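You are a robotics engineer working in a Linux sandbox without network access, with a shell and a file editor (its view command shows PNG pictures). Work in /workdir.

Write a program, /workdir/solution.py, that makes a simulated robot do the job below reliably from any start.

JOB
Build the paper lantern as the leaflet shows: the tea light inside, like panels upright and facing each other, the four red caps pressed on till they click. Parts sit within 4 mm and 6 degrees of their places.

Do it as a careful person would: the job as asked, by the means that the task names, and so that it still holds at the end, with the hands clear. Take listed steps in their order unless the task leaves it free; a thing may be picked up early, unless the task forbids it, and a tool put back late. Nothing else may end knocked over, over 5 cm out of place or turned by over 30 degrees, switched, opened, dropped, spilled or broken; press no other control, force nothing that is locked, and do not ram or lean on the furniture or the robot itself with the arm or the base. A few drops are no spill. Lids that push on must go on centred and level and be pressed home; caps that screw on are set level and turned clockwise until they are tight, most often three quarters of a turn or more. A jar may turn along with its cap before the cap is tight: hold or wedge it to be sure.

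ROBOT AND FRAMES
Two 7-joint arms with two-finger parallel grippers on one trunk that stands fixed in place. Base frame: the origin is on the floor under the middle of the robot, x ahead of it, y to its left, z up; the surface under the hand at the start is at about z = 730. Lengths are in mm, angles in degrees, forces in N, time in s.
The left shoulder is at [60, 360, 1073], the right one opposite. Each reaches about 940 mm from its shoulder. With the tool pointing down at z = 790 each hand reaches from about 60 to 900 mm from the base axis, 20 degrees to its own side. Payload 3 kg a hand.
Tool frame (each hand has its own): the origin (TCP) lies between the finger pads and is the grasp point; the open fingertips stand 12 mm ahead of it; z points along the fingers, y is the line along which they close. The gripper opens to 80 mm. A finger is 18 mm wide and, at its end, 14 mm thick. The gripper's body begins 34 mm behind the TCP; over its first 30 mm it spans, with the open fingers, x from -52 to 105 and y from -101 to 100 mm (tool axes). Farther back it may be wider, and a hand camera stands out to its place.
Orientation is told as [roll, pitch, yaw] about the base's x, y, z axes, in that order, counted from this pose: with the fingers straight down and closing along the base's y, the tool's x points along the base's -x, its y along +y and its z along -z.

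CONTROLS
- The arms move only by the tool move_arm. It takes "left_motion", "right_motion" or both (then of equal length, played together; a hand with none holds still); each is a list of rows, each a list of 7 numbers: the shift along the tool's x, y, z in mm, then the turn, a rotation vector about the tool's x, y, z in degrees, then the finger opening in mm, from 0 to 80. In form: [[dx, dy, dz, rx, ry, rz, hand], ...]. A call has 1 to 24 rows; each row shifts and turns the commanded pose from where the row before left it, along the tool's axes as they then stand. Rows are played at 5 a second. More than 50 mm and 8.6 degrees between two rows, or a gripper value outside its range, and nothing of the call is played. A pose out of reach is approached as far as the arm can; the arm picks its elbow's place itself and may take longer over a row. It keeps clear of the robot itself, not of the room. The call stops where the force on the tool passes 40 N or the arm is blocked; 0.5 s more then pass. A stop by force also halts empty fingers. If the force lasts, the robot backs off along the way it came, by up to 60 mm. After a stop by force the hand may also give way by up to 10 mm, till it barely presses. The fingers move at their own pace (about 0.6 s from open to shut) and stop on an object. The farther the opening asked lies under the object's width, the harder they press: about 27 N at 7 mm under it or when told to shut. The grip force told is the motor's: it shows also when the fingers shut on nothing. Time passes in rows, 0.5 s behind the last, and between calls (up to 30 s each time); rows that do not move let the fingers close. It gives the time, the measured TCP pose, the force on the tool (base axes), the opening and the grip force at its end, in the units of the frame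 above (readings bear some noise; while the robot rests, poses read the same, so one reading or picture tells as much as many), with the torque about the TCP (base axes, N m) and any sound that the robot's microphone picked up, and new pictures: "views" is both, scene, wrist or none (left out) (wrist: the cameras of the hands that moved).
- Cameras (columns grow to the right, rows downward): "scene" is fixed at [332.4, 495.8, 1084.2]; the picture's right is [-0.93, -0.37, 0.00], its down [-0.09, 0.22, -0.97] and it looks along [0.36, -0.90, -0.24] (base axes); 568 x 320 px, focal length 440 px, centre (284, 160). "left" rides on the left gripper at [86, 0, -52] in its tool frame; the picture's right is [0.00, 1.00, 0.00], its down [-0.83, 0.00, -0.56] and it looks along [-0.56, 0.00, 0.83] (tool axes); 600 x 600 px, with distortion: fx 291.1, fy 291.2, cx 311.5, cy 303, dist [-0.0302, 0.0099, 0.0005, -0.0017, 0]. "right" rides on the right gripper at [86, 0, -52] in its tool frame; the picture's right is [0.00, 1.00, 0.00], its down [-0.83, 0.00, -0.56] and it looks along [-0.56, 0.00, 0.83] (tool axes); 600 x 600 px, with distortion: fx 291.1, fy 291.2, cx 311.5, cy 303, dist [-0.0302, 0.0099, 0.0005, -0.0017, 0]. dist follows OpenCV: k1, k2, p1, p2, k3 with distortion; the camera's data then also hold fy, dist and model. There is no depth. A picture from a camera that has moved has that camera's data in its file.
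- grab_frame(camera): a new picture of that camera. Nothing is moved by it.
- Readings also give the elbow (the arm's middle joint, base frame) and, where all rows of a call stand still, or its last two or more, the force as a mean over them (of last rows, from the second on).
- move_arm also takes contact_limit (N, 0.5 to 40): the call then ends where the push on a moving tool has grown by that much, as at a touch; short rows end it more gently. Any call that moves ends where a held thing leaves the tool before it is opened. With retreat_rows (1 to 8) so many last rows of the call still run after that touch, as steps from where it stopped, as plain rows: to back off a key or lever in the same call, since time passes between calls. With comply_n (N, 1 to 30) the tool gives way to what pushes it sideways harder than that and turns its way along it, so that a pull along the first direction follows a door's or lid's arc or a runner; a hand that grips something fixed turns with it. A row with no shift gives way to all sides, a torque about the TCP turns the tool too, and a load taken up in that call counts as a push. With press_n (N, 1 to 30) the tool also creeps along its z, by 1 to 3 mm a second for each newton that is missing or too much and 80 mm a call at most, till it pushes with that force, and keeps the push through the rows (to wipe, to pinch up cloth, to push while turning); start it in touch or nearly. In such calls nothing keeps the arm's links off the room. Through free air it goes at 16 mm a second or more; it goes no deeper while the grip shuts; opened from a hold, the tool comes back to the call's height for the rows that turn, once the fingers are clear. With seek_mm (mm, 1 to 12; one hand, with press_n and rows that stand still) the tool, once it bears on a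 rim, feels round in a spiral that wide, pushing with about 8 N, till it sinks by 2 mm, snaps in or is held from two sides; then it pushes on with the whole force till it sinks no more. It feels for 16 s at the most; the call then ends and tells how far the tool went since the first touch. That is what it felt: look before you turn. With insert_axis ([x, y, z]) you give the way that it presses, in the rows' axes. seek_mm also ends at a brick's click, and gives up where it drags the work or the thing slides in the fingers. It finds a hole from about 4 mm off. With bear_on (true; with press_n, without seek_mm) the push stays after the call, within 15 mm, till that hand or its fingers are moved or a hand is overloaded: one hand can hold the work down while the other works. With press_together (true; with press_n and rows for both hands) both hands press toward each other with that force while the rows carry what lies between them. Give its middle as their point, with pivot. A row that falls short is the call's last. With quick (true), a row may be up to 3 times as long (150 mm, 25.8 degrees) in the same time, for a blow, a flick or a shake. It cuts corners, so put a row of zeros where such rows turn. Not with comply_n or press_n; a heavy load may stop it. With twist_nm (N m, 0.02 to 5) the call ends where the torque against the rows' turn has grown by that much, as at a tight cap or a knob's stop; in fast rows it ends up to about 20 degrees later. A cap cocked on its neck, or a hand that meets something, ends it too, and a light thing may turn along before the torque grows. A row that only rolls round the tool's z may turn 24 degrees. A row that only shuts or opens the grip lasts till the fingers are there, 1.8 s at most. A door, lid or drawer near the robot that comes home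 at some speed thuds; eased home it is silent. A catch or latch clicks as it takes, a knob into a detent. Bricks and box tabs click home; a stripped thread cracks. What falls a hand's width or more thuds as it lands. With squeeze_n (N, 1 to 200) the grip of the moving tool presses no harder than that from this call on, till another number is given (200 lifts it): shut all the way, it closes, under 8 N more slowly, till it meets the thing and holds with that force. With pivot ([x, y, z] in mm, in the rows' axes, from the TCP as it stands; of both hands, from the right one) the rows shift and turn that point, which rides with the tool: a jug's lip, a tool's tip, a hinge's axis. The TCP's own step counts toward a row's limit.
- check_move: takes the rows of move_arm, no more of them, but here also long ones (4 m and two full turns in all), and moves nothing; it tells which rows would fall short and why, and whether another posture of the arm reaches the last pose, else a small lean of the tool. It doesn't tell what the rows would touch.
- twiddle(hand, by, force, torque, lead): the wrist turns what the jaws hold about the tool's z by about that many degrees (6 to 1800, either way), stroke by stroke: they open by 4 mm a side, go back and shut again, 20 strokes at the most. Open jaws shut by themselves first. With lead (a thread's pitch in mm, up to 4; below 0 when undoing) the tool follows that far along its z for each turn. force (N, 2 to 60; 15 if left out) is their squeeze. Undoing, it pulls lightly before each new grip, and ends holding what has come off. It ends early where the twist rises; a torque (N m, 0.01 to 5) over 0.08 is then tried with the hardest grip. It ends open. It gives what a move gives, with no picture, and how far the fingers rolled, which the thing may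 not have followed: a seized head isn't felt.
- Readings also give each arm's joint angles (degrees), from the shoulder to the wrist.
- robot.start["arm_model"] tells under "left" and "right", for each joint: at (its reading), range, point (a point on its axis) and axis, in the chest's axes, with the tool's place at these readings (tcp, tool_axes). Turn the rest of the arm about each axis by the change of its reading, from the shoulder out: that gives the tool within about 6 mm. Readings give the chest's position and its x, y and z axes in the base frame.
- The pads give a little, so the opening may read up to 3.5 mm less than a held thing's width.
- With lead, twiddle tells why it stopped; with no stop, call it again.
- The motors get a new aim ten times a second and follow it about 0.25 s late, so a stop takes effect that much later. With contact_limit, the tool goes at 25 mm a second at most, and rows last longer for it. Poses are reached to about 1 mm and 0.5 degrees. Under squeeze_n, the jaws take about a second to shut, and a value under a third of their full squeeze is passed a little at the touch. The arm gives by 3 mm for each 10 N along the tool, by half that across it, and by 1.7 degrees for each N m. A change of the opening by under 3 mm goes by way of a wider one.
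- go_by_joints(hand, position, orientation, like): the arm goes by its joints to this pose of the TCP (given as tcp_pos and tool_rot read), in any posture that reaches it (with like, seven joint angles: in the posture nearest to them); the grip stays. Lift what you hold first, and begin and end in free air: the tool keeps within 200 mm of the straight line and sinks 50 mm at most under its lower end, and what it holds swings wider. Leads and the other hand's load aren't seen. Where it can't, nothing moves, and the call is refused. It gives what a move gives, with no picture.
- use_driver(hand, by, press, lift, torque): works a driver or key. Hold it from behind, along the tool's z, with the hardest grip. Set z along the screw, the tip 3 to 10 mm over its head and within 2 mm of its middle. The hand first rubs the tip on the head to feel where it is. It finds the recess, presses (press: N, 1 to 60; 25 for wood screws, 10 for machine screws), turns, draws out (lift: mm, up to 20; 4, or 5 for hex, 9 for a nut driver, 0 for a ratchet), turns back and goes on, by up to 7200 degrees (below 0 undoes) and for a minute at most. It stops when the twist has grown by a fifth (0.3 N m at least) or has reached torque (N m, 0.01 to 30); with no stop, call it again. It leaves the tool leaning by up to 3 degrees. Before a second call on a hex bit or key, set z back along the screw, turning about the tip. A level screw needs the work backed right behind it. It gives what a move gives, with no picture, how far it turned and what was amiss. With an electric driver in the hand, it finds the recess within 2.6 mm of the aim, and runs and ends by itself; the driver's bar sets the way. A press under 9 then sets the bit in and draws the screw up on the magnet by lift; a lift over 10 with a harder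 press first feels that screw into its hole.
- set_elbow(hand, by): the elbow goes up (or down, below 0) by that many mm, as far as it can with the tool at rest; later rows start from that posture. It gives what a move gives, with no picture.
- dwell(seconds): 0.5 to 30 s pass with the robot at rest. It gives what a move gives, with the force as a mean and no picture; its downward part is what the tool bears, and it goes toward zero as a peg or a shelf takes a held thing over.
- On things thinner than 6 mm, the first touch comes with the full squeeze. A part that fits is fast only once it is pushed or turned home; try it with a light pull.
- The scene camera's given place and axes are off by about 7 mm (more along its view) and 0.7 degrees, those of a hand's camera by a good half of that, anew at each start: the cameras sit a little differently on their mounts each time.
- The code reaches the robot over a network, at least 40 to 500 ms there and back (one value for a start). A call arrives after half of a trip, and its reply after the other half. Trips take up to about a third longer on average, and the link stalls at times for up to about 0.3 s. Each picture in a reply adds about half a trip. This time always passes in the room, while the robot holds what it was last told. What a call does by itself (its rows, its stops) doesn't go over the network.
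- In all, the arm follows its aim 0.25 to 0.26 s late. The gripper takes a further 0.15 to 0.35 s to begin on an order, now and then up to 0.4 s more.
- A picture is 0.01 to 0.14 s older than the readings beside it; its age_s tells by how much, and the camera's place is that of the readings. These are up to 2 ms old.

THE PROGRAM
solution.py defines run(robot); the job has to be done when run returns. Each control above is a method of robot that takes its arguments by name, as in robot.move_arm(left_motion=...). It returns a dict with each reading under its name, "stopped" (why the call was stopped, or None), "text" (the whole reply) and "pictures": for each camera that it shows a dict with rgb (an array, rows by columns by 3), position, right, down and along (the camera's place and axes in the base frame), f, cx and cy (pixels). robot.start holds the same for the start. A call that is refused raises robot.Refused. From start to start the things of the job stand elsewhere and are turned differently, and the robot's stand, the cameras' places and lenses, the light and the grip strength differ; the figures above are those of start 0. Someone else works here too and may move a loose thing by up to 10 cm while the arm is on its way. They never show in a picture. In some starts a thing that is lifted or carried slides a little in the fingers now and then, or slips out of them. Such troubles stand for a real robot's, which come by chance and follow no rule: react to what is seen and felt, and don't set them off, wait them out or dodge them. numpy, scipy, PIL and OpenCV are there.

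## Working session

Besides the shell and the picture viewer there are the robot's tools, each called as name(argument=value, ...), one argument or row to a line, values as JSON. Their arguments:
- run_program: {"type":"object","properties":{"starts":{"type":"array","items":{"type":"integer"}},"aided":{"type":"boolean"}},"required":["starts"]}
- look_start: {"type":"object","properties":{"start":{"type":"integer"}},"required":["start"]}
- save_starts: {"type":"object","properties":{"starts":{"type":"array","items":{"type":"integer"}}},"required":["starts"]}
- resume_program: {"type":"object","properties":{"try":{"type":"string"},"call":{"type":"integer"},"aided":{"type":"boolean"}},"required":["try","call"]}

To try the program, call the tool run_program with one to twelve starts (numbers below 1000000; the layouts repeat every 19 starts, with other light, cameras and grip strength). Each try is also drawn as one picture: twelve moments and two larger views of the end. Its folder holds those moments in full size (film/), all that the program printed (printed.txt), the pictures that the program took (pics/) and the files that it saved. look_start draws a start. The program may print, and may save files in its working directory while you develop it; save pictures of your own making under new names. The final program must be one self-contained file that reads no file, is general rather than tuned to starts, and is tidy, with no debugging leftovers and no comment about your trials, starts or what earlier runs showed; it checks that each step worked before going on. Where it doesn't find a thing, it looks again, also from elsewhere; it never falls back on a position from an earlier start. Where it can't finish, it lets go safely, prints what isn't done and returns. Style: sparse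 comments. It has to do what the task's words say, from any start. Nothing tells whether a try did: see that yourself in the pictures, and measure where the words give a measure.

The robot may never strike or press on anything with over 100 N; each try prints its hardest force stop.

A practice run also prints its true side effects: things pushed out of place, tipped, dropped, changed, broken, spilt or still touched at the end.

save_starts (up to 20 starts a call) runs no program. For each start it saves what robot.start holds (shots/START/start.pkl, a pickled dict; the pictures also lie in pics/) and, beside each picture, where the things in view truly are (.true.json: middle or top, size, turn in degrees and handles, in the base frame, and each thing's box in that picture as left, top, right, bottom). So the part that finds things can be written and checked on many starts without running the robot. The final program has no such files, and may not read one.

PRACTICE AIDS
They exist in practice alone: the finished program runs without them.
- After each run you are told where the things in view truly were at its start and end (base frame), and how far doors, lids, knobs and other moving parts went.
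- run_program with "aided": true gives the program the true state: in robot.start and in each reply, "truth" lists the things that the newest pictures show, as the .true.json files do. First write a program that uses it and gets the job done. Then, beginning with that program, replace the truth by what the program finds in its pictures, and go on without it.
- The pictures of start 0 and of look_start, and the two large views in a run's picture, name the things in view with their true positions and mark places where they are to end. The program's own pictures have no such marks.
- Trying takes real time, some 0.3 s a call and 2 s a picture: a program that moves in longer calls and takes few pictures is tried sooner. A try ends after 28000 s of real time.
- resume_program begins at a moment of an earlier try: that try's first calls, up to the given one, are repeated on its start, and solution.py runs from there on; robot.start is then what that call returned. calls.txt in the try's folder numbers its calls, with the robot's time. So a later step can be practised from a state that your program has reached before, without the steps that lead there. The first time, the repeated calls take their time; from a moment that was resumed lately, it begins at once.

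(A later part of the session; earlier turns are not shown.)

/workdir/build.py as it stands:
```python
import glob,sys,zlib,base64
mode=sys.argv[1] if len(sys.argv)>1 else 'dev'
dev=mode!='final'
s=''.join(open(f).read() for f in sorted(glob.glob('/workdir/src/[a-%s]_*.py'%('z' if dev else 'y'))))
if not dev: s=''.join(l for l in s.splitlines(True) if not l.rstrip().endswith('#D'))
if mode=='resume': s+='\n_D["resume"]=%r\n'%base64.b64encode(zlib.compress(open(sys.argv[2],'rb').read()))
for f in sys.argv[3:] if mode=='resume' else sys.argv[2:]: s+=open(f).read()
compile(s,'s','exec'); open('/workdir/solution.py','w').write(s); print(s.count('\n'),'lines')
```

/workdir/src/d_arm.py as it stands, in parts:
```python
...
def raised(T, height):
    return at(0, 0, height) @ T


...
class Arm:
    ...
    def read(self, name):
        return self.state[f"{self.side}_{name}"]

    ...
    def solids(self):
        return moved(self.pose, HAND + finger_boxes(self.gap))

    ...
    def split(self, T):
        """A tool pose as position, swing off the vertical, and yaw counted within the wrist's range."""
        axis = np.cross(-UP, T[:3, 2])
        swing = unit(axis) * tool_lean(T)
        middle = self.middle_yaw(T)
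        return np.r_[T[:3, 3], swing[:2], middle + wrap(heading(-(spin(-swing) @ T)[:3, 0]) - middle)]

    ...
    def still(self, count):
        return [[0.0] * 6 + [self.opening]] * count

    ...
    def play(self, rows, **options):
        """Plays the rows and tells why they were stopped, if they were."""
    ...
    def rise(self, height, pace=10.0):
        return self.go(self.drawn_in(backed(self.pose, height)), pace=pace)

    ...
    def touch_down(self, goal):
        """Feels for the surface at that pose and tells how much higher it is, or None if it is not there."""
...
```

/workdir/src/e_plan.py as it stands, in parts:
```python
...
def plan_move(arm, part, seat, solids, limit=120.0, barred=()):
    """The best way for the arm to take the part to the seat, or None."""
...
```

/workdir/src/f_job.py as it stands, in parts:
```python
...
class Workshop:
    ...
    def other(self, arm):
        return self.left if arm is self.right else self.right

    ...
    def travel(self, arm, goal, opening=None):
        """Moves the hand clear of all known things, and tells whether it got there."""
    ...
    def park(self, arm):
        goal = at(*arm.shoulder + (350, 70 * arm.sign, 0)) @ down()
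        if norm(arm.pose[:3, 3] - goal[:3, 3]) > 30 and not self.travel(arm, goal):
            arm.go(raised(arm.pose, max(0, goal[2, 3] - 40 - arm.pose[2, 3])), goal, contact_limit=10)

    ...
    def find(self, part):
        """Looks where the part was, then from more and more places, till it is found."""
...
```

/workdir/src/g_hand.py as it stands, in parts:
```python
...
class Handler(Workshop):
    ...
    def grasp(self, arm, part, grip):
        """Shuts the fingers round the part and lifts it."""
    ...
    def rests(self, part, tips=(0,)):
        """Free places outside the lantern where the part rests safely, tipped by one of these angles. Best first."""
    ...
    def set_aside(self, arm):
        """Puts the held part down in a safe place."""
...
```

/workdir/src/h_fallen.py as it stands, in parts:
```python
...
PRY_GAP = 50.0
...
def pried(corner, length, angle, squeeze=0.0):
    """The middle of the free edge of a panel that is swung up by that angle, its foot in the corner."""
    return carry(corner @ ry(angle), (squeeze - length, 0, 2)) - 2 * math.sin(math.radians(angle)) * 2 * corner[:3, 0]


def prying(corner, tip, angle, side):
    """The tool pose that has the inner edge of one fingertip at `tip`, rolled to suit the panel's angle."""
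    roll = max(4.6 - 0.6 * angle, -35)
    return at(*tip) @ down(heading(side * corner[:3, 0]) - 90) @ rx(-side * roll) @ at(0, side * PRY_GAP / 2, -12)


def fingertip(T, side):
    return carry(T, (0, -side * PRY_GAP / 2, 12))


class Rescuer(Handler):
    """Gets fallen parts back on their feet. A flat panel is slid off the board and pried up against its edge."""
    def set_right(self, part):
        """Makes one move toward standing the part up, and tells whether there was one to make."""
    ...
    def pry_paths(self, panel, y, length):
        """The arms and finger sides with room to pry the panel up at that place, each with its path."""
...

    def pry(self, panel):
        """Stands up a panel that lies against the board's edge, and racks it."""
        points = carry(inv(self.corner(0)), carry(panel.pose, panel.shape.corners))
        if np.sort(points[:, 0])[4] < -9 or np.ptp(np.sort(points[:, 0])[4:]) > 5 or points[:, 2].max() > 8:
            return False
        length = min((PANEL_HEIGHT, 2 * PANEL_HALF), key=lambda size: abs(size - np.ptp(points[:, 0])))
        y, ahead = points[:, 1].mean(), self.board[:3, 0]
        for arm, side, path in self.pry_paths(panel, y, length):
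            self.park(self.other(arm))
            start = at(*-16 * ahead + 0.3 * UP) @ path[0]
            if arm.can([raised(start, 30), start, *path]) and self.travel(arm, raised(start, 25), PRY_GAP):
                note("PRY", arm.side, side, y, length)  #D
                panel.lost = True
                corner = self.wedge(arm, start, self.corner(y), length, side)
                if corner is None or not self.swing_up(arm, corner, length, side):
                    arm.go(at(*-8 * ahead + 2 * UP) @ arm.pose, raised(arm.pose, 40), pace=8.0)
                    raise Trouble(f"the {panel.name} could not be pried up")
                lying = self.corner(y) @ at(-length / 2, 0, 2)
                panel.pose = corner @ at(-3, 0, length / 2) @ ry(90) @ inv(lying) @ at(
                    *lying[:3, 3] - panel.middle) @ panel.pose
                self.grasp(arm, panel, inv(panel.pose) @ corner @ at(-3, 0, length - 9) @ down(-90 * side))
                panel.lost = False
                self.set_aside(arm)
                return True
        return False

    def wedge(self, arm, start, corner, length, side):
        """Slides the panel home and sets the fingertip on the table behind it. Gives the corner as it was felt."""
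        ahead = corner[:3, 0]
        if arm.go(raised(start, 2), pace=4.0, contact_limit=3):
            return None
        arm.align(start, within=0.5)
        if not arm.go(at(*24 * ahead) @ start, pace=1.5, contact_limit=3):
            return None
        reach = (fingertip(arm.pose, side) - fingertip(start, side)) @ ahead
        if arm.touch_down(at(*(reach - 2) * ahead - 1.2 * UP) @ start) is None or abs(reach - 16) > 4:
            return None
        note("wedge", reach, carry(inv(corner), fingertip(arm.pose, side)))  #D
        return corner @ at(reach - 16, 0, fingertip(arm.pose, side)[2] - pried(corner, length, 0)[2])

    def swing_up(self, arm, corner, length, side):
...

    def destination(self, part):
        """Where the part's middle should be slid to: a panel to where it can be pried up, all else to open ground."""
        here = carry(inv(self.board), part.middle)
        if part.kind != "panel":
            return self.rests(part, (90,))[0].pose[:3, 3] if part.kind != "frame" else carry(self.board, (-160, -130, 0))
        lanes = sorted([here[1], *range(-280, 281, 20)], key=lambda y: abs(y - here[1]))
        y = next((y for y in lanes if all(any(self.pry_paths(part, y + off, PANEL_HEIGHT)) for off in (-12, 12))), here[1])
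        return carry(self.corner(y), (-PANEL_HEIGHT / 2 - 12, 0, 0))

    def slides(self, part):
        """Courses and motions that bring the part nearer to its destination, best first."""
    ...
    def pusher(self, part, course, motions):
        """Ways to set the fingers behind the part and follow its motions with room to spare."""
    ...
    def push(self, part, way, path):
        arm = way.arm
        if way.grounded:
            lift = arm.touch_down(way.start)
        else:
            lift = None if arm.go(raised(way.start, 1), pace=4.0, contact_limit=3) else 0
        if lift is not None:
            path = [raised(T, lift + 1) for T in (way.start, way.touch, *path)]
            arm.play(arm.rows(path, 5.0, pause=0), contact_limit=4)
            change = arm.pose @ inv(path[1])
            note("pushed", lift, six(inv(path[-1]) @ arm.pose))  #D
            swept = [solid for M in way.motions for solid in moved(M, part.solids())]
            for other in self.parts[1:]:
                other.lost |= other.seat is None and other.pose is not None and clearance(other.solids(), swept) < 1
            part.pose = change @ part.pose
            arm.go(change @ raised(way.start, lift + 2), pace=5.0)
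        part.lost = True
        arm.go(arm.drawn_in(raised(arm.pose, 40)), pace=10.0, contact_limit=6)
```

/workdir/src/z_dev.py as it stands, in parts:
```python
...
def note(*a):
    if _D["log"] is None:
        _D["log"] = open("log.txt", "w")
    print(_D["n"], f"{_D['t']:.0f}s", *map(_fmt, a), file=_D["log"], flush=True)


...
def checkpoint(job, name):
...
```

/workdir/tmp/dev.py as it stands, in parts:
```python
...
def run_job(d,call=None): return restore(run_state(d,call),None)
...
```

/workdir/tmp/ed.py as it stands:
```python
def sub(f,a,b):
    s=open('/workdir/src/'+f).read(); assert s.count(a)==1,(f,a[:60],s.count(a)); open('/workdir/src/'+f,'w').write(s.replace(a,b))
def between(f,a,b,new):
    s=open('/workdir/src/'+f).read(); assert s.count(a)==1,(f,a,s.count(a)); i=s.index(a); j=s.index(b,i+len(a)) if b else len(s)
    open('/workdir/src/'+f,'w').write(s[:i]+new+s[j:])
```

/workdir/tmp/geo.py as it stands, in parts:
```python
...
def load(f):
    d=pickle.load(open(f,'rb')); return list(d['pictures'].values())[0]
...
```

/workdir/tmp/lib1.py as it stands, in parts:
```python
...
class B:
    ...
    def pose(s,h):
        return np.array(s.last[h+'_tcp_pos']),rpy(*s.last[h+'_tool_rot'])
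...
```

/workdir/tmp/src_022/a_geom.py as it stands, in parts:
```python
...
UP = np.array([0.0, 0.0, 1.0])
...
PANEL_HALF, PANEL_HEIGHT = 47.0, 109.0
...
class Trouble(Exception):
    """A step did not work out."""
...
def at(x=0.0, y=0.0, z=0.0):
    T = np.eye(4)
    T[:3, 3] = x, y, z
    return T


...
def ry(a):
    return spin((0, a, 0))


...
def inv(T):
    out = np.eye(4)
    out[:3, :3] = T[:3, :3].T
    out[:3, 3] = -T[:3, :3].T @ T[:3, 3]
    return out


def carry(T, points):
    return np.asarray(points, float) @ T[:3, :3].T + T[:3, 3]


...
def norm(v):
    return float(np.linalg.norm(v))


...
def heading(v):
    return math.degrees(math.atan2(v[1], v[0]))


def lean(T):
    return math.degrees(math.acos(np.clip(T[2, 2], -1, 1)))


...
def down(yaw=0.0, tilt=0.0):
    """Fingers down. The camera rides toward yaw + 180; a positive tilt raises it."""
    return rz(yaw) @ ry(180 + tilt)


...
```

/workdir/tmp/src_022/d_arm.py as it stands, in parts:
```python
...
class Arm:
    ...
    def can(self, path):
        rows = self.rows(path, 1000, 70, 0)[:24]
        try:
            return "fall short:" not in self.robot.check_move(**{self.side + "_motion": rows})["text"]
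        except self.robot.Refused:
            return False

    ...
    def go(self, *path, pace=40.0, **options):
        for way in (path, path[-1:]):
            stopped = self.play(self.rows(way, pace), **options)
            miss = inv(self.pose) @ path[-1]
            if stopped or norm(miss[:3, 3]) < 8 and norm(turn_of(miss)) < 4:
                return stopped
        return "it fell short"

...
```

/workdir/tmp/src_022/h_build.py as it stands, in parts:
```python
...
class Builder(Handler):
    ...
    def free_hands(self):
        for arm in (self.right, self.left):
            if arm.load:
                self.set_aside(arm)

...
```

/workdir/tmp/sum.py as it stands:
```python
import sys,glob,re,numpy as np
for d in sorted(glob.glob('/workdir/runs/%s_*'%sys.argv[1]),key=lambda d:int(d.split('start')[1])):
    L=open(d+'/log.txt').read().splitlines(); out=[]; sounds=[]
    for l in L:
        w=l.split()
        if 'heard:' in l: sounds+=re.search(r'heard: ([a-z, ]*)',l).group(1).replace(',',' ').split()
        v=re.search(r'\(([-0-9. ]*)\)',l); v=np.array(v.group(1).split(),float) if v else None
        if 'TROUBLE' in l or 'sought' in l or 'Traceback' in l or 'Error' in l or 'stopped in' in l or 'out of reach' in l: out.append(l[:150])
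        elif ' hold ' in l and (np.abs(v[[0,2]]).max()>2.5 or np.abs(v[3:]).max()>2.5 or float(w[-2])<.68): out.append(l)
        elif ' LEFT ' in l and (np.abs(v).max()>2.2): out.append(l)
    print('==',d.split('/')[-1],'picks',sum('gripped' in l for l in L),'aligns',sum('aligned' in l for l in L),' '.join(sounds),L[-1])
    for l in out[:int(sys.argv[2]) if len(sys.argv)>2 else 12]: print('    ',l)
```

```bash
cd /workdir; cat > tmp/rep.py <<'E'
import pickle,sys,numpy as np
d,a,b=sys.argv[1],int(sys.argv[2]),int(sys.argv[3]); i=int(sys.argv[4]) if len(sys.argv)>4 else 0
f=open(d+'/replies.pkl','rb')
while True:
    try: n,kw,r=pickle.load(f)
    except EOFError: break
    if a<=i<=b and n=='move_arm':
        s='right' if 'right_motion' in kw else 'left'
        print(i,s[0],*[f"{k[:7]}={v}" for k,v in kw.items() if 'motion' not in k and 'axis' not in k], len(kw[s+'_motion']), r.get(s+'_tcp_pos'), r.get(s+'_tool_rot'), r.get(s+'_wrist_force'), r.get(s+'_finger_gap'), (r.get('stopped') or '')[:14], r.get('heard') or '')
    i+=1
E
python3 tmp/rep.py runs/026_start25 305 316 299; python3 tmp/rep.py runs/026_start25 333 342 299;  python3 tmp/rep.py runs/026_start25 377 385 299; grep "check:" runs/026_start25/log.txt | head -3 | cut -c1-260; python3 tmp/rep.py runs/026_start25 394 416 299
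```

```text
305 r contact=3 7 [403.4, -353.9, 749.8] [-4.9, 0.1, 90.4] [0.2, 0.9, -0.3] 49.5  
306 r comply_=5 2 [405.6, -355.4, 745.8] [-4.9, 0.1, 90.5] [0.1, -0.1, 0.1] 49.5  
307 r comply_=5 1 [403.9, -355.6, 745.7] [-4.9, 0.1, 90.4] [0.6, -0.4, 0.3] 49.5  
308 r comply_=5 1 [403.9, -355.6, 745.7] [-4.9, 0.1, 90.5] [-0.4, 0.5, -0.3] 49.5  
309 r comply_=5 1 [405.4, -355.2, 746.7] [-4.9, 0.1, 90.5] [0.1, -0.1, 0.1] 49.5  
310 r comply_=5 1 [404.0, -356.0, 745.6] [-4.9, 0.1, 90.4] [0.3, -0.1, 0.0] 49.5  
311 r comply_=5 1 [404.7, -354.9, 745.4] [-4.9, 0.1, 90.4] [-0.4, -0.9, 0.7] 49.5  
312 r contact=3 17 [405.9, -355.2, 745.6] [-4.9, 0.1, 90.4] [-0.7, -0.5, 0.3] 49.5 stopped in row 
313 r contact=3 2 [402.7, -356.0, 747.5] [-4.2, 0.1, 89.9] [0.1, 0.4, 0.3] 49.5  
314 r comply_=5 1 [404.8, -355.5, 747.7] [-4.1, 0.1, 89.9] [0.9, 0.6, 0.5] 49.5  
315 r comply_=5 1 [403.5, -354.8, 747.8] [-4.2, 0.2, 89.9] [0.0, 0.3, -0.7] 49.5  
316 r comply_=5 1 [403.6, -356.1, 746.8] [-4.2, 0.1, 89.9] [0.4, 0.2, 0.8] 49.5  
333 r contact=3 8 [405.2, -356.0, 745.8] [-4.5, 0.0, 90.0] [0.6, 0.0, 0.3] 49.5  
334 r comply_=5 1 [404.3, -355.6, 745.7] [-4.5, 0.0, 90.0] [-0.2, -0.2, 0.8] 49.5  
335 r comply_=5 1 [405.3, -354.8, 745.7] [-4.5, 0.0, 90.0] [0.3, -0.4, -0.1] 49.5  
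336 r comply_=5 1 [404.3, -355.5, 746.8] [-4.5, 0.0, 90.0] [-0.1, 0.0, -1.0] 49.5  
337 r contact=3 18 [415.4, -355.6, 745.5] [-4.7, 0.2, 90.3] [0.4, -0.1, -0.2] 49.5 stopped in row 
338 r contact=3 2 [412.6, -354.8, 748.8] [-4.7, 0.2, 90.3] [0.0, -0.4, -0.2] 49.5  
339 r comply_=5 1 [413.5, -355.3, 747.1] [-4.7, 0.2, 90.4] [0.0, -0.7, 0.0] 49.5  
340 r press_n=2 12 [413.4, -355.2, 745.3] [-4.6, 0.1, 90.3] [-0.1, -0.1, 3.1] 49.3  
341 r 1 [413.4, -355.2, 745.2] [-4.6, 0.1, 90.3] [0.1, 1.3, 3.0] 49.0  
342 r 9 [415.1, -355.3, 784.7] [-4.7, 0.1, 90.3] [0.1, 0.3, 0.1] 49.0  
377 r contact=3 8 [404.2, -357.2, 746.0] [-4.6, -0.3, 90.2] [-0.2, -0.4, -0.6] 49.4  
378 r comply_=5 1 [405.2, -355.7, 746.2] [-4.6, -0.3, 90.3] [0.0, 1.1, 0.3] 49.4  
379 r comply_=5 1 [404.7, -355.1, 746.1] [-4.6, -0.3, 90.3] [-0.1, 0.5, -0.4] 49.4  
380 r contact=3 17 [419.4, -354.2, 745.6] [-4.6, 0.1, 90.2] [-0.5, 0.7, -0.3] 49.9 stopped in row 
381 r contact=3 2 [418.4, -355.7, 748.0] [-4.6, 0.2, 90.2] [-0.2, -0.9, 0.7] 49.5  
382 r comply_=5 1 [416.8, -355.8, 747.8] [-4.6, 0.1, 90.2] [0.7, 0.0, 0.0] 49.5  
383 r comply_=5 1 [417.4, -355.1, 746.8] [-4.6, 0.1, 90.2] [0.5, 0.2, 0.1] 49.5  
384 r press_n=2 12 [417.3, -355.2, 745.4] [-4.5, 0.1, 90.2] [0.1, -1.1, 3.3] 49.5  
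385 r 1 [417.3, -355.2, 745.4] [-4.5, 0.1, 90.2] [0.7, -0.8, 2.1] 49.5  
396 648s   check: right hand would fall short: row 2, 3 (row 2: joint 1 at its end (1 is at the shoulder); short by 15.0 mm and 0.0 degrees; another posture of the arm reaches the last pose)
397 648s   check: right hand would fall short: row 2, 3 (row 2: joint 1 at its end (1 is at the shoulder); short by 15.0 mm and 0.0 degrees; another posture of the arm reaches the last pose)
400 654s   check: left hand would fall short: row 1, 2 (row 1: the arm would meet the other arm; short by 151.0 mm and 19.0 degrees; another posture of the arm reaches the last pose)
394 r 3 [500.7, -355.0, 831.1] [-0.2, -0.1, 89.9] [-0.5, 0.7, -0.1] 3.6  
395 r 5 [501.1, -355.3, 853.9] [-0.2, 0.0, 89.9] [0.5, 0.3, 0.2] 3.6  
399 r 20 [577.8, 86.3, 867.2] [0.1, -0.2, 89.9] [0.6, 0.4, 0.7] 3.6  
413 l 17 [404.8, 183.6, 903.7] [0.1, -45.1, -30.0] [0.3, -0.2, -0.1] 79.9  
```

```bash
cd /workdir; python3 - <<'E'
import sys; sys.path.insert(0,'tmp')
from ed import *
between('h_fallen.py',"    def pry(self, panel):","    def destination(self",'''    def pry(self, panel):
        """Stands up a panel that lies against the board's edge, and racks it."""
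        x, y, z = carry(inv(self.corner(0)) @ panel.pose, panel.shape.corners).T
        if np.sort(x)[4] < -4.5 or z.max() > 8:
            return False
        length = min((PANEL_HEIGHT, 2 * PANEL_HALF), key=lambda size: abs(size - np.ptp(x)))
        corner, ahead = self.corner(y.mean()), self.board[:3, 0]
        for arm, side, path in self.pry_paths(panel, y.mean(), length):
            self.park(self.other(arm))
            start = at(*(np.sort(x)[:4].mean() + length - 3) * ahead - 0.7 * UP) @ path[0]
            if arm.can([raised(start, 30), start, *path]) and self.travel(arm, raised(start, 25), PRY_GAP):
                note("PRY", arm.side, side, y.mean(), length)  #D
                panel.lost = True
                if arm.touch_down(start) is None or not self.swing_up(arm, corner, length, side):
                    arm.go(at(*-8 * ahead + 2 * UP) @ arm.pose, raised(arm.pose, 40), pace=8.0)
                    raise Trouble(f"the {panel.name} could not be pried up")
                lying = at(*panel.middle - corner[:3, 3]) @ corner
                panel.pose = corner @ at(-3, 0, length / 2) @ ry(90) @ inv(lying) @ panel.pose
                self.grasp(arm, panel, inv(panel.pose) @ corner @ at(-3, 0, length - 9) @ down(-90 * side))
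                panel.lost = False
                self.set_aside(arm)
                return True
        return False

    def swing_up(self, arm, corner, length, side):
        """The arm's own give keeps the panel wedged, so the rows count from where the tool was told to be."""
        told = arm.pose

        def tip():
            return carry(inv(corner) @ arm.pose, (0, -side * PRY_GAP / 2, 12))

        def follow(path, pace, **options):
            nonlocal told
            rows, told = arm.rows(path, pace, pause=0, start=told), path[-1]
            stopped = arm.play(rows, **options)
            note("pry", tip(), arm.read("wrist_force"))  #D
            return not stopped and norm(arm.read("wrist_force")) > 4

        def at_angle(angle, squeeze=6.0):
            return prying(corner, pried(corner, length, angle, squeeze), angle, side)

        corner = raised(corner, tip()[2] - 2)
        if not follow([raised(at_angle(0, 5), 0.2)], 1.2, contact_limit=25):
            return False
        corner = corner @ at(tip()[0] + length)
        for angles in np.split(np.arange(0, 95, 2), (7, 16, 26, 36, 43)):
            if not follow([at_angle(angle) for angle in angles], 20.0):
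                return False
        follow([at_angle(94, -2.5), at_angle(88, -2.5), corner @ at(-3, 0, length - 9) @ down(-90 * side)], 3.0)
        return True

''')
sub('h_fallen.py','''

def fingertip(T, side):
    return carry(T, (0, -side * PRY_GAP / 2, 12))
''','')
sub('h_fallen.py','path = [raised(T, lift + 1) for T','path = [raised(T, lift + 1.6) for T')
sub('h_fallen.py','arm.go(change @ raised(way.start, lift + 2), pace=5.0)','arm.go(change @ raised(way.start, lift + 3), pace=5.0)')
E
sed -n 1,25p src/h_fallen.py
cat > exp/e15.py <<'E'

def experiment(job):
    job.right.opening = 60.0; job.right.play(job.right.still(1)); job.right.rise(40)
    for _ in range(14):
        part = job.panels[0]
        if part.lost: job.find(part)
        print(carry(inv(job.board), part.middle).round(), round(lean(part.pose)), end=' ')
        if not part.fallen: break
        try: print(job.set_right(part))
        except Trouble as t: print(t); job.free_hands()
        checkpoint(job, "")
E
python3 build.py resume tmp/c207.pkl exp/e15.py
```

```text
# ---------------------------------------------------------------- parts that have fallen

PRY_GAP = 50.0
Shove = collections.namedtuple("Shove", "arm opening start touch motions grounded")


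def arc(middle, course, turn, length):
    """Level rigid motions that carry the point along an arc, in steps of 10 mm."""
    count, start = round(length / 10), at(*middle) @ rz(course)
    half = rz(turn / count / 2)
    return [start @ np.linalg.matrix_power(half @ at(10) @ half, i + 1) @ inv(start) for i in range(count)]


def pried(corner, length, angle, squeeze=0.0):
    """The middle of the free edge of a panel that is swung up by that angle, its foot in the corner."""
    return carry(corner @ ry(angle), (squeeze - length, 0, 2)) - 2 * math.sin(math.radians(angle)) * 2 * corner[:3, 0]


def prying(corner, tip, angle, side):
    """The tool pose that has the inner edge of one fingertip at `tip`, rolled to suit the panel's angle."""
    roll = max(4.6 - 0.6 * angle, -35)
    return at(*tip) @ down(heading(side * corner[:3, 0]) - 90) @ rx(-side * roll) @ at(0, side * PRY_GAP / 2, -12)

2099 lines
```

resume_program(
  try="010_start25",
  call=207,
)

```text
start 25: the program ran to its end; ended at 479 s after 81 calls; force stops 0; side effects: none; picture: runs/027_start25/film.png
truly, at the start (base frame, mm): battery tea light middle [517.0, 126.0, 757.0], turned -123.0 degrees; lantern post middle [597.0, -35.0, 813.0], turned -90.0 degrees; lantern post middle [649.0, -35.0, 813.0], turned -90.0 degrees; lantern post middle [701.0, -35.0, 813.0], turned -90.0 degrees; lantern post middle [753.0, -35.0, 813.0], turned -90.0 degrees; red blossom paper panel middle [581.0, 85.0, 793.0], turned -90.0 degrees; red blossom paper panel middle [697.0, 85.0, 793.0], turned -90.0 degrees; blue wave paper panel middle [639.0, 85.0, 793.0], turned -90.0 degrees; blue wave paper panel middle [755.0, 85.0, 793.0], turned -90.0 degrees; lantern top frame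 middle [675.0, -440.0, 755.0], turned -90.0 degrees; red lantern cap middle [460.0, -162.0, 739.0], turned 4.0 degrees; red lantern cap middle [548.0, -433.0, 748.0], turned 103.0 degrees; red lantern cap middle [652.0, -287.0, 748.0], turned -80.0 degrees; red lantern cap middle [537.0, -166.0, 748.0], turned 25.0 degrees; lantern base middle [705.0, -180.0, 755.0], turned -90.0 degrees; lantern board middle [772.0, -180.0, 744.0], turned -90.0 degrees
truly, at the end (base frame, mm): battery tea light middle [705.0, -179.0, 783.0], turned -123.0 degrees; lantern post middle [653.0, -128.0, 819.0], turned 0.0 degrees; lantern post middle [757.0, -128.0, 819.0], turned -90.0 degrees; lantern post middle [653.0, -232.0, 819.0], turned -90.0 degrees; lantern post middle [757.0, -232.0, 819.0], turned -90.0 degrees; red blossom paper panel middle [580.0, 84.0, 793.0], turned -90.0 degrees; red blossom paper panel middle [698.0, 85.0, 793.0], turned -90.0 degrees; blue wave paper panel middle [640.0, 85.0, 793.0], turned -90.0 degrees; blue wave paper panel middle [756.0, 85.0, 793.0], turned -90.0 degrees; lantern top frame middle [675.0, -440.0, 755.0], turned -90.0 degrees; red lantern cap middle [460.0, -162.0, 739.0], turned 4.0 degrees; red lantern cap middle [548.0, -433.0, 748.0], turned 103.0 degrees; red lantern cap middle [652.0, -287.0, 748.0], turned -80.0 degrees; red lantern cap middle [537.0, -166.0, 748.0], turned 25.0 degrees
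[-139.  -75.  -24.] 90 True
[-156. -125.  -24.] 90 True
[-256. -118.  -33.] 90 True
[-124.  264.   29.] 1 undone ['the blossom panels', 'the wave panels', 'the top frame', 'the caps']
```

```bash
cd /workdir; grep -n -e " cap " -e "snap" -e "pop" -e TROUBLE runs/009_start21/log.txt | cut -c1-170 | tail -60; cat runs/009_start21/printed.txt; tail -20 runs/009_start22/log.txt | cut -c1-200;  cat runs/009_start22/printed.txt
```

```text
14:45 64s search cap (555.7 -125.3 738.1 0.0 0.0 0.0) (555.2 -125.2 737.9 -0.2 -0.6 0.2) 0.86
15:45 64s search cap (606.7 -77.3 738.1 0.0 0.0 0.0) (607.2 -76.4 738.3 -1.0 0.7 0.2) 0.84
16:45 64s search cap (630.7 -320.3 738.1 0.0 0.0 0.0) (631.0 -319.0 738.3 1.3 -0.9 0.6) 0.89
17:45 64s search cap (744.7 -83.3 738.1 0.0 0.0 0.0) (746.3 -82.7 738.5 -1.7 0.5 0.5) 0.83
45:97 176s PICK cap right 12.31 (746.5 -82.3 752.3 3.3 0.6 90.5) 30.40 (559.6 -220.0 751.9 1.3 -4.8 14.9)
46:100 182s refit cap (-0.2 -0.1 0.1 -0.0 -0.2 0.2) 0.79
47:102 184s refit cap (-0.5 0.6 0.0 0.0 -0.0 -0.0) 0.78
50:113 198s TROUBLE the base is not where it was
52:116 201s hold cap (0.0 -0.1 -0.0 0.0 -0.3 0.0) 0.78 0.78 16.70
55:122 209s refit cap (-1.8 -0.5 1.2 0.1 0.3 0.1) 0.85
56:122 209s LEFT cap (-1.9 0.0 1.2 0.2 0.2 0.1) True
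142:393 603s PICK cap right 11.23 (607.4 -76.2 754.8 -6.0 0.7 90.2) 30.40 (652.0 -232.4 898.7 -1.3 4.8 15.0)
143:396 609s refit cap (-0.5 -0.3 0.2 -0.1 0.0 0.0) 0.78
144:398 610s refit cap (-0.1 -0.3 0.3 -0.1 0.1 -0.1) 0.82
147:408 624s hold cap (0.0 -0.1 -0.3 0.0 0.1 0.0) 0.82 0.82 16.90
149:416 633s   reply: heard: snap
151:420 638s refit cap (-0.5 -0.8 2.2 -0.3 0.6 0.1) 0.84
152:420 638s LEFT cap (-0.8 -0.7 2.2 -0.2 0.7 0.1) True
153:421 638s PICK cap right 1.30 (630.8 -319.4 752.1 1.3 -0.9 30.6) 30.40 (756.9 -128.4 896.2 0.0 -0.0 15.0)
154:424 641s refit cap (-0.2 -0.5 0.2 -0.0 0.1 0.1) 0.80
155:426 642s refit cap (-0.0 0.2 0.4 -0.1 0.1 0.1) 0.82
158:439 658s hold cap (-1.0 0.2 -1.1 0.0 0.1 0.0) 0.59 0.80 17.40
161:444 666s cap 8 130.88 [0.70 -0.60 6.60]
162:445 668s cap 11 130.88 [0.30 -0.90 9.40]
163:446 670s cap 14 130.88 [-1.70 -0.80 13.10]
164:449 675s   reply: heard: snap
165:450 675s refit cap (-0.9 0.2 -0.1 -0.1 -0.1 0.1) 0.79
166:450 675s LEFT cap (-0.8 0.5 -0.1 -0.1 -0.1 0.1) True
167:451 675s PICK cap right 0.61 (555.0 -125.1 751.7 -0.2 -0.6 15.2) 30.40 (756.8 -232.4 896.0 0.0 -0.0 15.0)
168:454 678s refit cap (0.3 0.0 0.2 -0.0 0.1 -0.1) 0.80
169:456 679s refit cap (-0.5 -0.2 0.1 -0.1 0.0 -0.0) 0.78
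172:464 690s hold cap (-1.0 -0.1 -1.1 0.0 0.2 0.0) 0.53 0.80 17.40
175:472 701s cap 8 130.78 [-0.70 -0.70 7.10]
176:473 703s cap 11 130.78 [-2.10 -0.50 11.40]
177:474 705s cap 14 130.78 [-1.20 -1.40 14.10]
178:477 710s   reply: heard: snap
179:478 710s refit cap (-1.8 0.2 1.5 -1.0 0.3 -0.0) 0.82
180:478 710s LEFT cap (-1.8 0.5 1.5 -0.9 0.5 -0.0) True
181:479 710s PICK cap right 0.28 (557.8 -220.6 753.1 0.1 0.3 15.0) 30.40 (652.5 -128.7 896.3 0.0 -0.0 15.0)
182:482 713s refit cap (-0.2 0.1 0.1 0.0 0.0 0.2) 0.88
183:484 714s refit cap (-0.2 -0.2 0.2 0.0 0.0 0.2) 0.85
186:494 726s hold cap (-0.1 0.2 -0.8 0.0 -0.0 0.0) 0.74 0.74 16.90
188:501 735s   reply: heard: snap
190:505 740s refit cap (-0.2 -0.1 1.7 0.1 0.4 0.1) 0.80
191:505 740s LEFT cap (-0.2 0.0 1.7 0.2 0.3 0.1) True
192:509 746s cap 5 149.58 [-1.30 0.10 4.90]
193:510 748s cap 9 149.58 [-1.20 -0.70 8.50]
194:511 750s cap 13 149.28 [-2.00 -0.20 13.40]
195:517 758s cap 5 149.58 [-0.40 -0.60 4.20]
196:518 760s cap 9 149.48 [-1.20 -0.70 8.10]
197:519 762s cap 13 149.38 [-1.50 -0.90 13.40]
198:525 771s cap 5 149.48 [-0.70 -0.80 5.70]
199:526 772s cap 9 149.38 [-1.20 0.20 8.90]
200:527 774s cap 13 149.18 [-1.30 0.00 12.90]
201:533 783s cap 5 149.48 [-1.10 -1.00 4.60]
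202:534 785s cap 9 149.38 [-0.80 0.20 10.00]
203:535 786s cap 13 149.28 [-1.60 -1.40 11.80]
the base is not where it was
Not done: the click of a cap
505 764s refit cap (-0.0 -0.2 -0.0 -0.1 -0.0 -0.0) 0.94
507 765s refit cap (0.0 0.1 0.1 0.0 0.0 -0.0) 0.90
514 772s gripped 17.10 [0.30 -0.30 -0.10] (-0.5 -0.1 -0.0 0.1 -0.2 0.1)
518 777s base seen 0.08 3
518 777s hold cap (0.0 -0.1 -0.0 0.0 -0.0 0.0) 0.81 0.81 17.10
526 784s aligned (-0.0 0.6 11.9 0.0 -0.1 0.0) [0.20 -1.10 -0.40]
527 786s   reply: heard: snap
527 786s sunk (0.8 0.0 1.4 0.0 -0.2 -0.0) [-1.00 -0.20 4.90]
531 791s refit cap (-1.5 -0.3 1.9 -1.3 0.3 -0.0) 0.79
531 791s LEFT cap (-1.6 -0.0 1.9 -1.2 0.6 -0.0) True
531 791s TROUBLE the cap cannot be gripped where it is
531 791s TROUBLE the cap cannot be gripped where it is
531 791s TROUBLE the cap cannot be gripped where it is
531 791s TROUBLE the cap cannot be gripped where it is
531 791s TROUBLE the cap cannot be gripped where it is
531 791s TROUBLE the cap cannot be gripped where it is
531 791s TROUBLE the cap cannot be gripped where it is
531 791s TROUBLE the cap cannot be gripped where it is
531 791s TROUBLE the cap cannot be gripped where it is
533 825s end; cpu 210.83
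the tea light is not where it was
the tea light is not where it was
the cap cannot be gripped where it is
the cap cannot be gripped where it is
the cap cannot be gripped where it is
the cap cannot be gripped where it is
the cap cannot be gripped where it is
the cap cannot be gripped where it is
the cap cannot be gripped where it is
the cap cannot be gripped where it is
the cap cannot be gripped where it is
Giving up: the cap cannot be gripped where it is
Not done: the caps
```

```bash
cd /workdir; sed -n 156,166p runs/009_start21/log.txt | cut -c1-150; python3 tmp/rep.py runs/009_start21 440 449 0; python3 tmp/rep.py runs/009_start21 466 477 0; python3 tmp/rep.py runs/009_start21 412 419 0; sed -n 48,50p runs/009_start21/log.txt
```

```text
435 652s gripped 17.40 [0.30 0.00 -0.60] (-0.0 0.4 0.7 -0.0 -0.2 0.0)
439 658s base seen 0.00 0
439 658s hold cap (-1.0 0.2 -1.1 0.0 0.1 0.0) 0.59 0.80 17.40
442 662s aligned (0.3 -0.1 11.9 -0.3 0.0 -0.0) [-0.80 -0.10 -0.20]
443 664s sunk (-0.1 0.3 0.2 -0.3 -0.1 -0.0) [1.50 0.40 3.30]
444 666s cap 8 130.88 [0.70 -0.60 6.60]
445 668s cap 11 130.88 [0.30 -0.90 9.40]
446 670s cap 14 130.88 [-1.70 -0.80 13.10]
449 675s   reply: heard: snap
450 675s refit cap (-0.9 0.2 -0.1 -0.1 -0.1 0.1) 0.79
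450 675s LEFT cap (-0.8 0.5 -0.1 -0.1 -0.1 0.1) True
440 r contact=8 3 [755.5, -127.4, 907.1] [-0.4, -0.1, 15.0] [-0.2, -0.2, 0.1] 17.4  
441 r comply_=5 1 [756.2, -128.3, 907.0] [-0.3, -0.1, 15.0] [0.5, -0.1, 0.0] 17.4  
442 r comply_=5 1 [756.1, -128.2, 907.0] [-0.3, -0.1, 15.0] [-0.8, -0.1, -0.2] 17.4  
443 r press_n=5 10 [755.6, -127.9, 895.3] [-0.3, -0.2, 15.0] [1.5, 0.4, 3.3] 17.4  
444 r press_n=8 6 [756.0, -127.6, 895.2] [-0.2, -0.3, 15.0] [0.7, -0.6, 6.6] 17.4  
445 r press_n=11 6 [756.0, -127.6, 895.2] [-0.2, -0.3, 15.0] [0.3, -0.9, 9.4] 17.4  
446 r press_n=14 6 [756.1, -127.4, 895.2] [-0.3, -0.3, 15.0] [-1.7, -0.8, 13.1] 17.4  
447 r press_n=2 5 [755.8, -127.5, 895.3] [-0.3, -0.2, 15.0] [1.0, -0.5, 2.5] 17.4  
448 r 3 [755.2, -127.8, 895.4] [-0.2, -0.2, 15.0] [1.0, 0.2, 3.2] 30.2  
449 r 5 [755.2, -127.4, 939.1] [-0.3, -0.2, 15.0] [-0.3, 0.6, -0.5] 30.3  snap
466 r comply_=5 1 [756.4, -231.7, 906.9] [-0.4, 0.1, 14.8] [0.1, -0.4, 0.3] 17.4  
467 r comply_=5 1 [755.4, -232.4, 906.5] [-0.4, 0.1, 14.8] [0.0, -0.4, 0.5] 17.4  
468 r comply_=5 1 [755.4, -232.4, 906.6] [-0.4, 0.1, 14.8] [0.7, 0.2, -1.1] 17.4  
469 r comply_=5 1 [756.5, -231.7, 906.7] [-0.4, 0.1, 14.8] [-0.4, 0.1, -0.1] 17.4  
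470 r comply_=5 1 [755.5, -232.1, 906.3] [-0.4, 0.1, 14.8] [-0.5, 0.3, -0.3] 17.4  
471 r press_n=5 10 [755.6, -231.9, 895.1] [-0.1, -0.1, 14.9] [1.1, 0.3, 4.2] 17.4  
472 r press_n=8 6 [756.1, -231.9, 895.1] [0.0, -0.1, 15.0] [-0.7, -0.7, 7.1] 17.4  
473 r press_n=11 6 [756.1, -231.9, 895.1] [0.0, -0.2, 15.0] [-2.1, -0.5, 11.4] 17.4  
474 r press_n=14 6 [756.1, -231.9, 895.1] [0.0, -0.2, 15.0] [-1.2, -1.4, 14.1] 17.4  
475 r press_n=2 5 [755.5, -231.9, 895.3] [-0.1, -0.1, 14.9] [0.6, 0.3, 3.3] 17.4  
476 r 3 [755.6, -231.9, 895.2] [0.0, 0.0, 14.9] [0.9, 0.5, 3.9] 30.1  
477 r 5 [754.1, -231.6, 940.5] [-0.1, -0.1, 14.9] [0.4, 0.3, -0.5] 30.2  snap
412 r comply_=5 1 [651.8, -231.1, 910.5] [0.0, 4.7, 14.6] [-0.8, 0.1, -0.1] 16.9  
413 r comply_=5 1 [651.8, -231.2, 910.4] [0.0, 4.7, 14.6] [0.1, -0.1, -0.9] 16.9  
414 r comply_=5 1 [651.7, -232.9, 910.5] [0.0, 4.7, 14.6] [0.2, -0.6, -0.1] 16.9  
415 r comply_=5 1 [652.1, -231.6, 910.6] [0.0, 4.7, 14.6] [0.1, 0.0, 0.0] 16.9  
416 r press_n=5 10 [652.1, -231.9, 898.9] [0.0, 4.7, 14.5] [-0.2, 0.1, 4.8] 16.9  snap
417 r press_n=2 5 [651.9, -231.6, 899.0] [0.0, 4.7, 14.5] [-1.2, -0.4, 3.4] 16.9  
418 r 3 [651.9, -231.4, 898.4] [0.0, 4.7, 14.5] [-0.2, -0.7, -0.9] 30.1  
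419 r 5 [651.5, -230.3, 940.6] [0.0, 4.7, 14.5] [0.3, 0.1, -0.2] 30.1  
109 192s gripped 16.70 [-0.20 0.60 0.40] (-0.7 0.4 0.1 0.0 -0.4 -0.4)
113 198s base seen 0.34 26
113 198s TROUBLE the base is not where it was
```

```bash
cd /workdir; cat tmp/t13.py; echo ----; cat tmp/t15.py; echo ----; cat tmp/dev.py; echo ---; cat tmp/patch.py; ls runs/009_start22/*.pkl | tr '\n' ' '; ls shots | tr '\n' ' '
```

```text
exec(open('/workdir/tmp/dev.py').read())
d='/workdir/runs/009_start22'
for f in sorted(glob.glob(d+'/check_*.pkl'))[:18]:
    job=run_job(d,int(f[-8:-4])); cap=min(job.caps,key=lambda c:norm(c.middle-(827,-81,748)))
    sol=job.solids(cap); out=[]
    for arm in (job.right,job.left):
        best=(-99,)
        for cost,g in GRIPS['cap']:
            for s in stances(arm,cap,cap.pose,g,25,(0,-5,5,-10,10,-15,15,-20,20)):
                r=room(s.tool,sol,23.4,enough=7)
                if r>best[0]:
                    r=min([r+1]+[room(raised(s.tool,h),sol,23.4,enough=7) for h in (7,20,40,65,95,130)])
                    if r>best[0]: best=(round(r,1),arm.split(s.tool)[2:].round(0).tolist())
        out.append(best)
    print(f[-8:-4],[p.name[0] for p in job.parts if p.seat],out,job.right.shoulder)
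----
exec(open('/workdir/tmp/dev.py').read())
def grabs(R,a,b): return [i for i in range(a,b) if R[i][0]=='grab_frame']
def learn(d,job):
    R=load_replies(d); j0=run_job(d,0); j0.board=j0.base.pose; n=run_state(d,0)['n']
    j0.prints=collections.defaultdict(list); vs=[run_view(d,c,j0,R) for c in grabs(R,0,n)]
    for p in j0.panels: j0.read_print(p,vs)
    job.prints=j0.prints; return j0,vs
def note(*a): print('     ',*a)
if __name__=='__main__':
  CASES=[('009_start19',383,412,'wave panel',(662,-236,784)),('009_start26',196,226,'post',(772,-185,750)),('007_start1',313,345,'wave panel',(619,182,747)),('009_start23',285,318,'blossom panel',(579,-16,793))]
  ims=[]
  for d,a,b,name,true in CASES:
    d='/workdir/runs/'+d; R=load_replies(d); job=run_job(d,a); job.board=job.base.pose; learn(d,job)
    slots=[job.board@s for s in PANEL_SLOTS+POST_SLOTS]
    part=next(p for p in job.parts if p.name==name and not p.seat and (p.pose is None or p.lost or min(norm((p.pose-s)[:3,3]) for s in slots)>15))
    part.pose=None; sh=part.shape; print(d,true)
    views=[run_view(d,c,job,R) for c in grabs(R,a,b)][:5]
    t=time.time(); fits=list(job.search(part,views)); print(time.time()-t)
    part.pose=best=max(fits,key=lambda f:f[1])[0]
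    if part.kind=='panel': job.tell_top(part,views); print(part.pose[:3,2])
    for v in sorted(job.among(views,part),key=lambda v:-len(outline(sh,best,v)))[:2]: ims.append(draw(v,[(sh,best)],size=250))
  sheet(ims,4)
----
import sys,glob,pickle,json,time
src=''.join(open(f).read() for f in sorted(glob.glob('/workdir/src/[a-y]_*.py')))
exec(compile(src,'sol','exec'),globals())
np.set_printoptions(precision=2,suppress=True,linewidth=160)
MOUNT={}
def toolpose(st,h):
    T=at(*st[h+'_tcp_pos']); T[:3,:3]=Rotation.from_euler('xyz',st[h+'_tool_rot'],degrees=True).as_matrix()@np.diag([-1.,1,-1]); return T
def oldview(f,off=np.eye(4),blocks=()):
    d=pickle.load(open(f,'rb')); h,p=list(d['pictures'].items())[0]
    if 'state' in d:
        tool=toolpose(d['state'],h); gap=d['state'][h+'_finger_gap']
    else:
        tool=camera_pose(p)@inv(at(86.9,0,-52.1)@ry(-34.2)@rz(90)); gap=80
    v=View(p,off,np.zeros(2),moved(tool,finger_boxes(gap)+PALM)+list(blocks)); v.tool=tool; v.truth=d.get('truth'); return v
def draw(view,items,half=None,sc=2,label='',size=None):
    im=view.rgb[:,:,::-1].astype(np.uint8); UV=[]
    for sh,T in items:
        UV.append(view.project(carry(T,sh.points[outline(sh,T,view)])))
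    A=np.vstack(UV) if sum(map(len,UV)) else np.array([[0,0],[599,599]])
    c=(A.min(0)+A.max(0))/2
    if half is None: half=(A.max(0)-A.min(0)).max()/2+15
    if size: sc=size/(2*half)
    n=size or int(2*half*sc)
    M=np.array([[-sc,0,n/2+sc*c[0]],[0,-sc,n/2+sc*c[1]]])
    im=cv2.warpAffine(im,M,(n,n),flags=cv2.INTER_CUBIC); im=(255*(im/255.)**.75).astype(np.uint8)
    for uv in UV:
        for q in uv@M[:,:2].T+M[:,2]: cv2.circle(im,(int(q[0]*16),int(q[1]*16)),14,(0,255,0),-1,cv2.LINE_AA,4)
    cv2.putText(im,label,(3,14),0,.45,(0,255,255),1)
    return im
def sheet(ims,cols,out='/workdir/tmp/a.png'):
    H=max(i.shape[0] for i in ims);W=max(i.shape[1] for i in ims)
    ims=[np.pad(i,((0,H-i.shape[0]),(0,W-i.shape[1]),(0,0))) for i in ims]
    while len(ims)%cols: ims.append(ims[0]*0)
    cv2.imwrite(out,np.vstack([np.hstack(ims[i:i+cols]) for i in range(0,len(ims),cols)]))
def six(T): return np.r_[T[:3,3],turn_of(T)]
sys.path.insert(0,'/workdir/tmp')
from rep import load as load_replies
import os
def note(*a): pass
def show(*a): pass
def checkpoint(*a): pass
def run_state(d,call=None):
    fs=sorted(glob.glob(d+'/check_*.pkl'))
    if call is not None: fs=[f for f in fs if int(f[-8:-4])<=call] or fs[:1]
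    return pickle.load(open(fs[-1],'rb'))
_z=open('/workdir/src/z_dev.py').read()
exec(_z[_z.index('def restore'):_z.index('class _Tap')])
def run_job(d,call=None): return restore(run_state(d,call),None)
def run_view(d,call,job,R=None,off=0):
    R=R or load_replies(d); n,kw,r=R[call-off]; side=kw['camera']; p=dict(r['pictures'][side])
    fs=sorted((f for f in glob.glob(f'{d}/pics/*.png') if '/000_' not in f),key=lambda f:int(f.split('/')[-1].split('_')[0]))
    total=sum(x[0]=='grab_frame' for x in R)
    p['rgb']=cv2.imread(fs[len(fs)-total+sum(x[0]=='grab_frame' for x in R[:call-off])])[:,:,::-1]
    arm=getattr(job,side); tool=camera_pose(p)@inv(arm.mount)
    gap=next(x[2][side+'_finger_gap'] for x in R[call-off::-1] if side+'_finger_gap' in x[2])
    v=View(p,arm.offset,arm.tint,moved(tool,PALM+finger_boxes(float(np.clip(gap,0,80))))); v.tool=tool; return v
---
# patch.py ORIG_RUN CKPT OUT: adds prints to an old checkpoint
exec(open('/workdir/tmp/t15.py').read().split("if __name__")[0])
class J: pass
j=J(); learn(sys.argv[1],j); D=pickle.load(open(sys.argv[2],'rb')); D['job']['prints']=dict(j.prints); D['job'].pop('robot_dwell',0); pickle.dump(D,open(sys.argv[3],'wb'))
runs/009_start22/check_0042.pkl runs/009_start22/check_0062.pkl runs/009_start22/check_0066.pkl runs/009_start22/check_0073.pkl runs/009_start22/check_0103.pkl runs/009_start22/check_0131.pkl runs/009_start22/check_0159.pkl runs/009_start22/check_0184.pkl runs/009_start22/check_0206.pkl runs/009_start22/check_0241.pkl runs/009_start22/check_0278.pkl runs/009_start22/check_0312.pkl runs/009_start22/check_0350.pkl runs/009_start22/check_0387.pkl runs/009_start22/check_0428.pkl runs/009_start22/check_0450.pkl runs/009_start22/check_0477.pkl runs/009_start22/check_0501.pkl runs/009_start22/check_0531.pkl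 runs/009_start22/replies.pkl 0 1 10 11 12 13 14 15 16 17 18 2 3 4 5 6 7 8 9 
```

```bash
cd /workdir; cat > tmp/rep.py <<'E'
import pickle,sys,numpy as np
def load(d):
    f=open(d+'/replies.pkl','rb'); out=[]
    while True:
        try: out.append(pickle.load(f))
        except EOFError: return out
if __name__=='__main__':
    d,a,b=sys.argv[1],int(sys.argv[2]),int(sys.argv[3])
    for i,(n,kw,r) in enumerate(load(d),int(sys.argv[4]) if len(sys.argv)>4 else 0):
        if a<=i<=b and n=='move_arm':
            s='right' if 'right_motion' in kw else 'left'
            print(i,s[0],*[f"{k[:7]}={v}" for k,v in kw.items() if 'motion' not in k and 'axis' not in k], len(kw[s+'_motion']), r.get(s+'_tcp_pos'), r.get(s+'_tool_rot'), r.get(s+'_wrist_force'), r.get(s+'_finger_gap'), (r.get('stopped') or '')[:14], r.get('heard') or '')
E
cat > tmp/t16.py <<'E'
exec(open('/workdir/tmp/dev.py').read())
d='/workdir/runs/009_start22'
for call in (42,103,131,159,206,531):
    job=run_job(d,call); job.board=job.base.pose; cap=min(job.caps,key=lambda c:norm(c.middle-(827,-81,748)))
    if call==42: print(job.base.pose[:3,3], heading(job.base.pose[:3,0]), [carry(inv(job.board),c.middle).round() for c in job.caps])
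    out=[]
    for reach in (700,712):
        ARM_REACH=reach; sol=job.solids(cap)
        ps=[plan_move(a,cap,s,sol,120) for a in (job.right,job.left) for s in job.rests(cap)[:1]]
        out.append([p and (round(p.cost),p.arm.split(p.take.tool)[3:].round().tolist()) for p in ps])
    ARM_REACH=700
    t=time.time(); sh=next(((c,len(m),w.arm.side,w.opening,w.arm.split(w.start).round()) for c,m in itertools.islice(job.slides(cap),60) for w in itertools.islice(job.pusher(cap,c,m),1)),None)
    print(call,[p.name[0] for p in job.parts if p.seat],out,sh,round(time.time()-t))
E
python3 tmp/t16.py; python3 tmp/sum.py 008 2>/dev/null | head -20
```

```text
[ 753.95 -179.28  763.91] -0.06256697823938276 [array([-185.,  184.,  -18.]), array([ 73.,  99., -17.]), array([   6., -137.,  -17.]), array([ 102., -114.,  -17.])]
42 [] [[None, None], [None, None]] None 6
103 ['t'] [[None, None], [None, None]] None 6
131 ['p', 't'] [[None, None], [(32, [3.0, -9.0, 106.0]), None]] None 7
159 ['p', 'p', 't'] [[None, None], [(30, [-0.0, -10.0, 91.0]), None]] (119.93743302176061, 2, 'right', 0, array([ 841., -105.,  759.,    7.,  -13.,  210.])) 4
206 ['p', 'p', 'p', 'p', 't'] [[None, None], [None, None]] None 8
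531 ['p', 'p', 'p', 'p', 'b', 'w', 'b', 'w', 't', 't', 'c', 'c', 'c'] [[None, None], [None, None]] None 8
== 008_start2 picks 15 aligns 16 snap snap snap snap 485 755s end; cpu 92.73
     155 267s hold post (-0.5 -0.0 16.7 -0.3 1.6 0.0) 0.38 0.60 19.00
     163 280s hold post (0.8 0.1 3.8 0.3 0.2 -0.0) 0.63 0.82 19.00
     216 356s hold blossom panel (1.6 0.0 11.2 0.0 0.4 -0.1) 0.62 0.93 2.60
     254 415s hold blossom panel (0.5 0.1 3.7 0.0 -0.4 -0.2) 0.71 0.87 2.90
== 008_start4 picks 14 aligns 14 snap snap snap snap 434 609s end; cpu 57.96
     60 109s hold tea light (0.0 0.6 -0.3 -0.2 0.6 -0.0) 0.61 0.61 34.60
     264 387s LEFT wave panel (-2.4 -1.2 -0.6 -0.0 0.7 -0.6) True
     369 531s hold cap (-0.6 -0.0 2.9 0.0 0.4 0.0) 0.33 0.86 16.50
== 008_start5 picks 16 aligns 16 snap snap snap snap 503 711s end; cpu 117.00
     63 111s hold tea light (-0.2 -0.4 0.1 0.3 0.1 0.0) 0.66 0.66 35.00
     325 482s hold wave panel (1.0 -0.3 -0.9 -0.1 -0.0 -0.4) 0.64 0.64 3.40
== 008_start6 picks 14 aligns 14 snap snap snap snap 450 650s end; cpu 67.16
     385 565s LEFT cap (0.8 0.4 0.2 2.8 0.2 -0.1) True
== 008_start8 picks 17 aligns 17 snap snap snap snap 557 769s end; cpu 64.67
     61 115s hold cap (2.1 -0.6 -3.0 0.0 -1.0 0.0) 0.62 0.85 16.90
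     70 128s LEFT cap (3.2 -0.1 -0.1 0.2 0.2 -0.1) True
     94 159s TROUBLE the tea light is not where it was
     544 751s hold cap (2.9 -0.3 -2.4 0.0 -0.1 0.0) 0.74 0.74 17.00
== 008_start9 picks 14 aligns 14 snap snap snap snap 433 672s end; cpu 55.04
```

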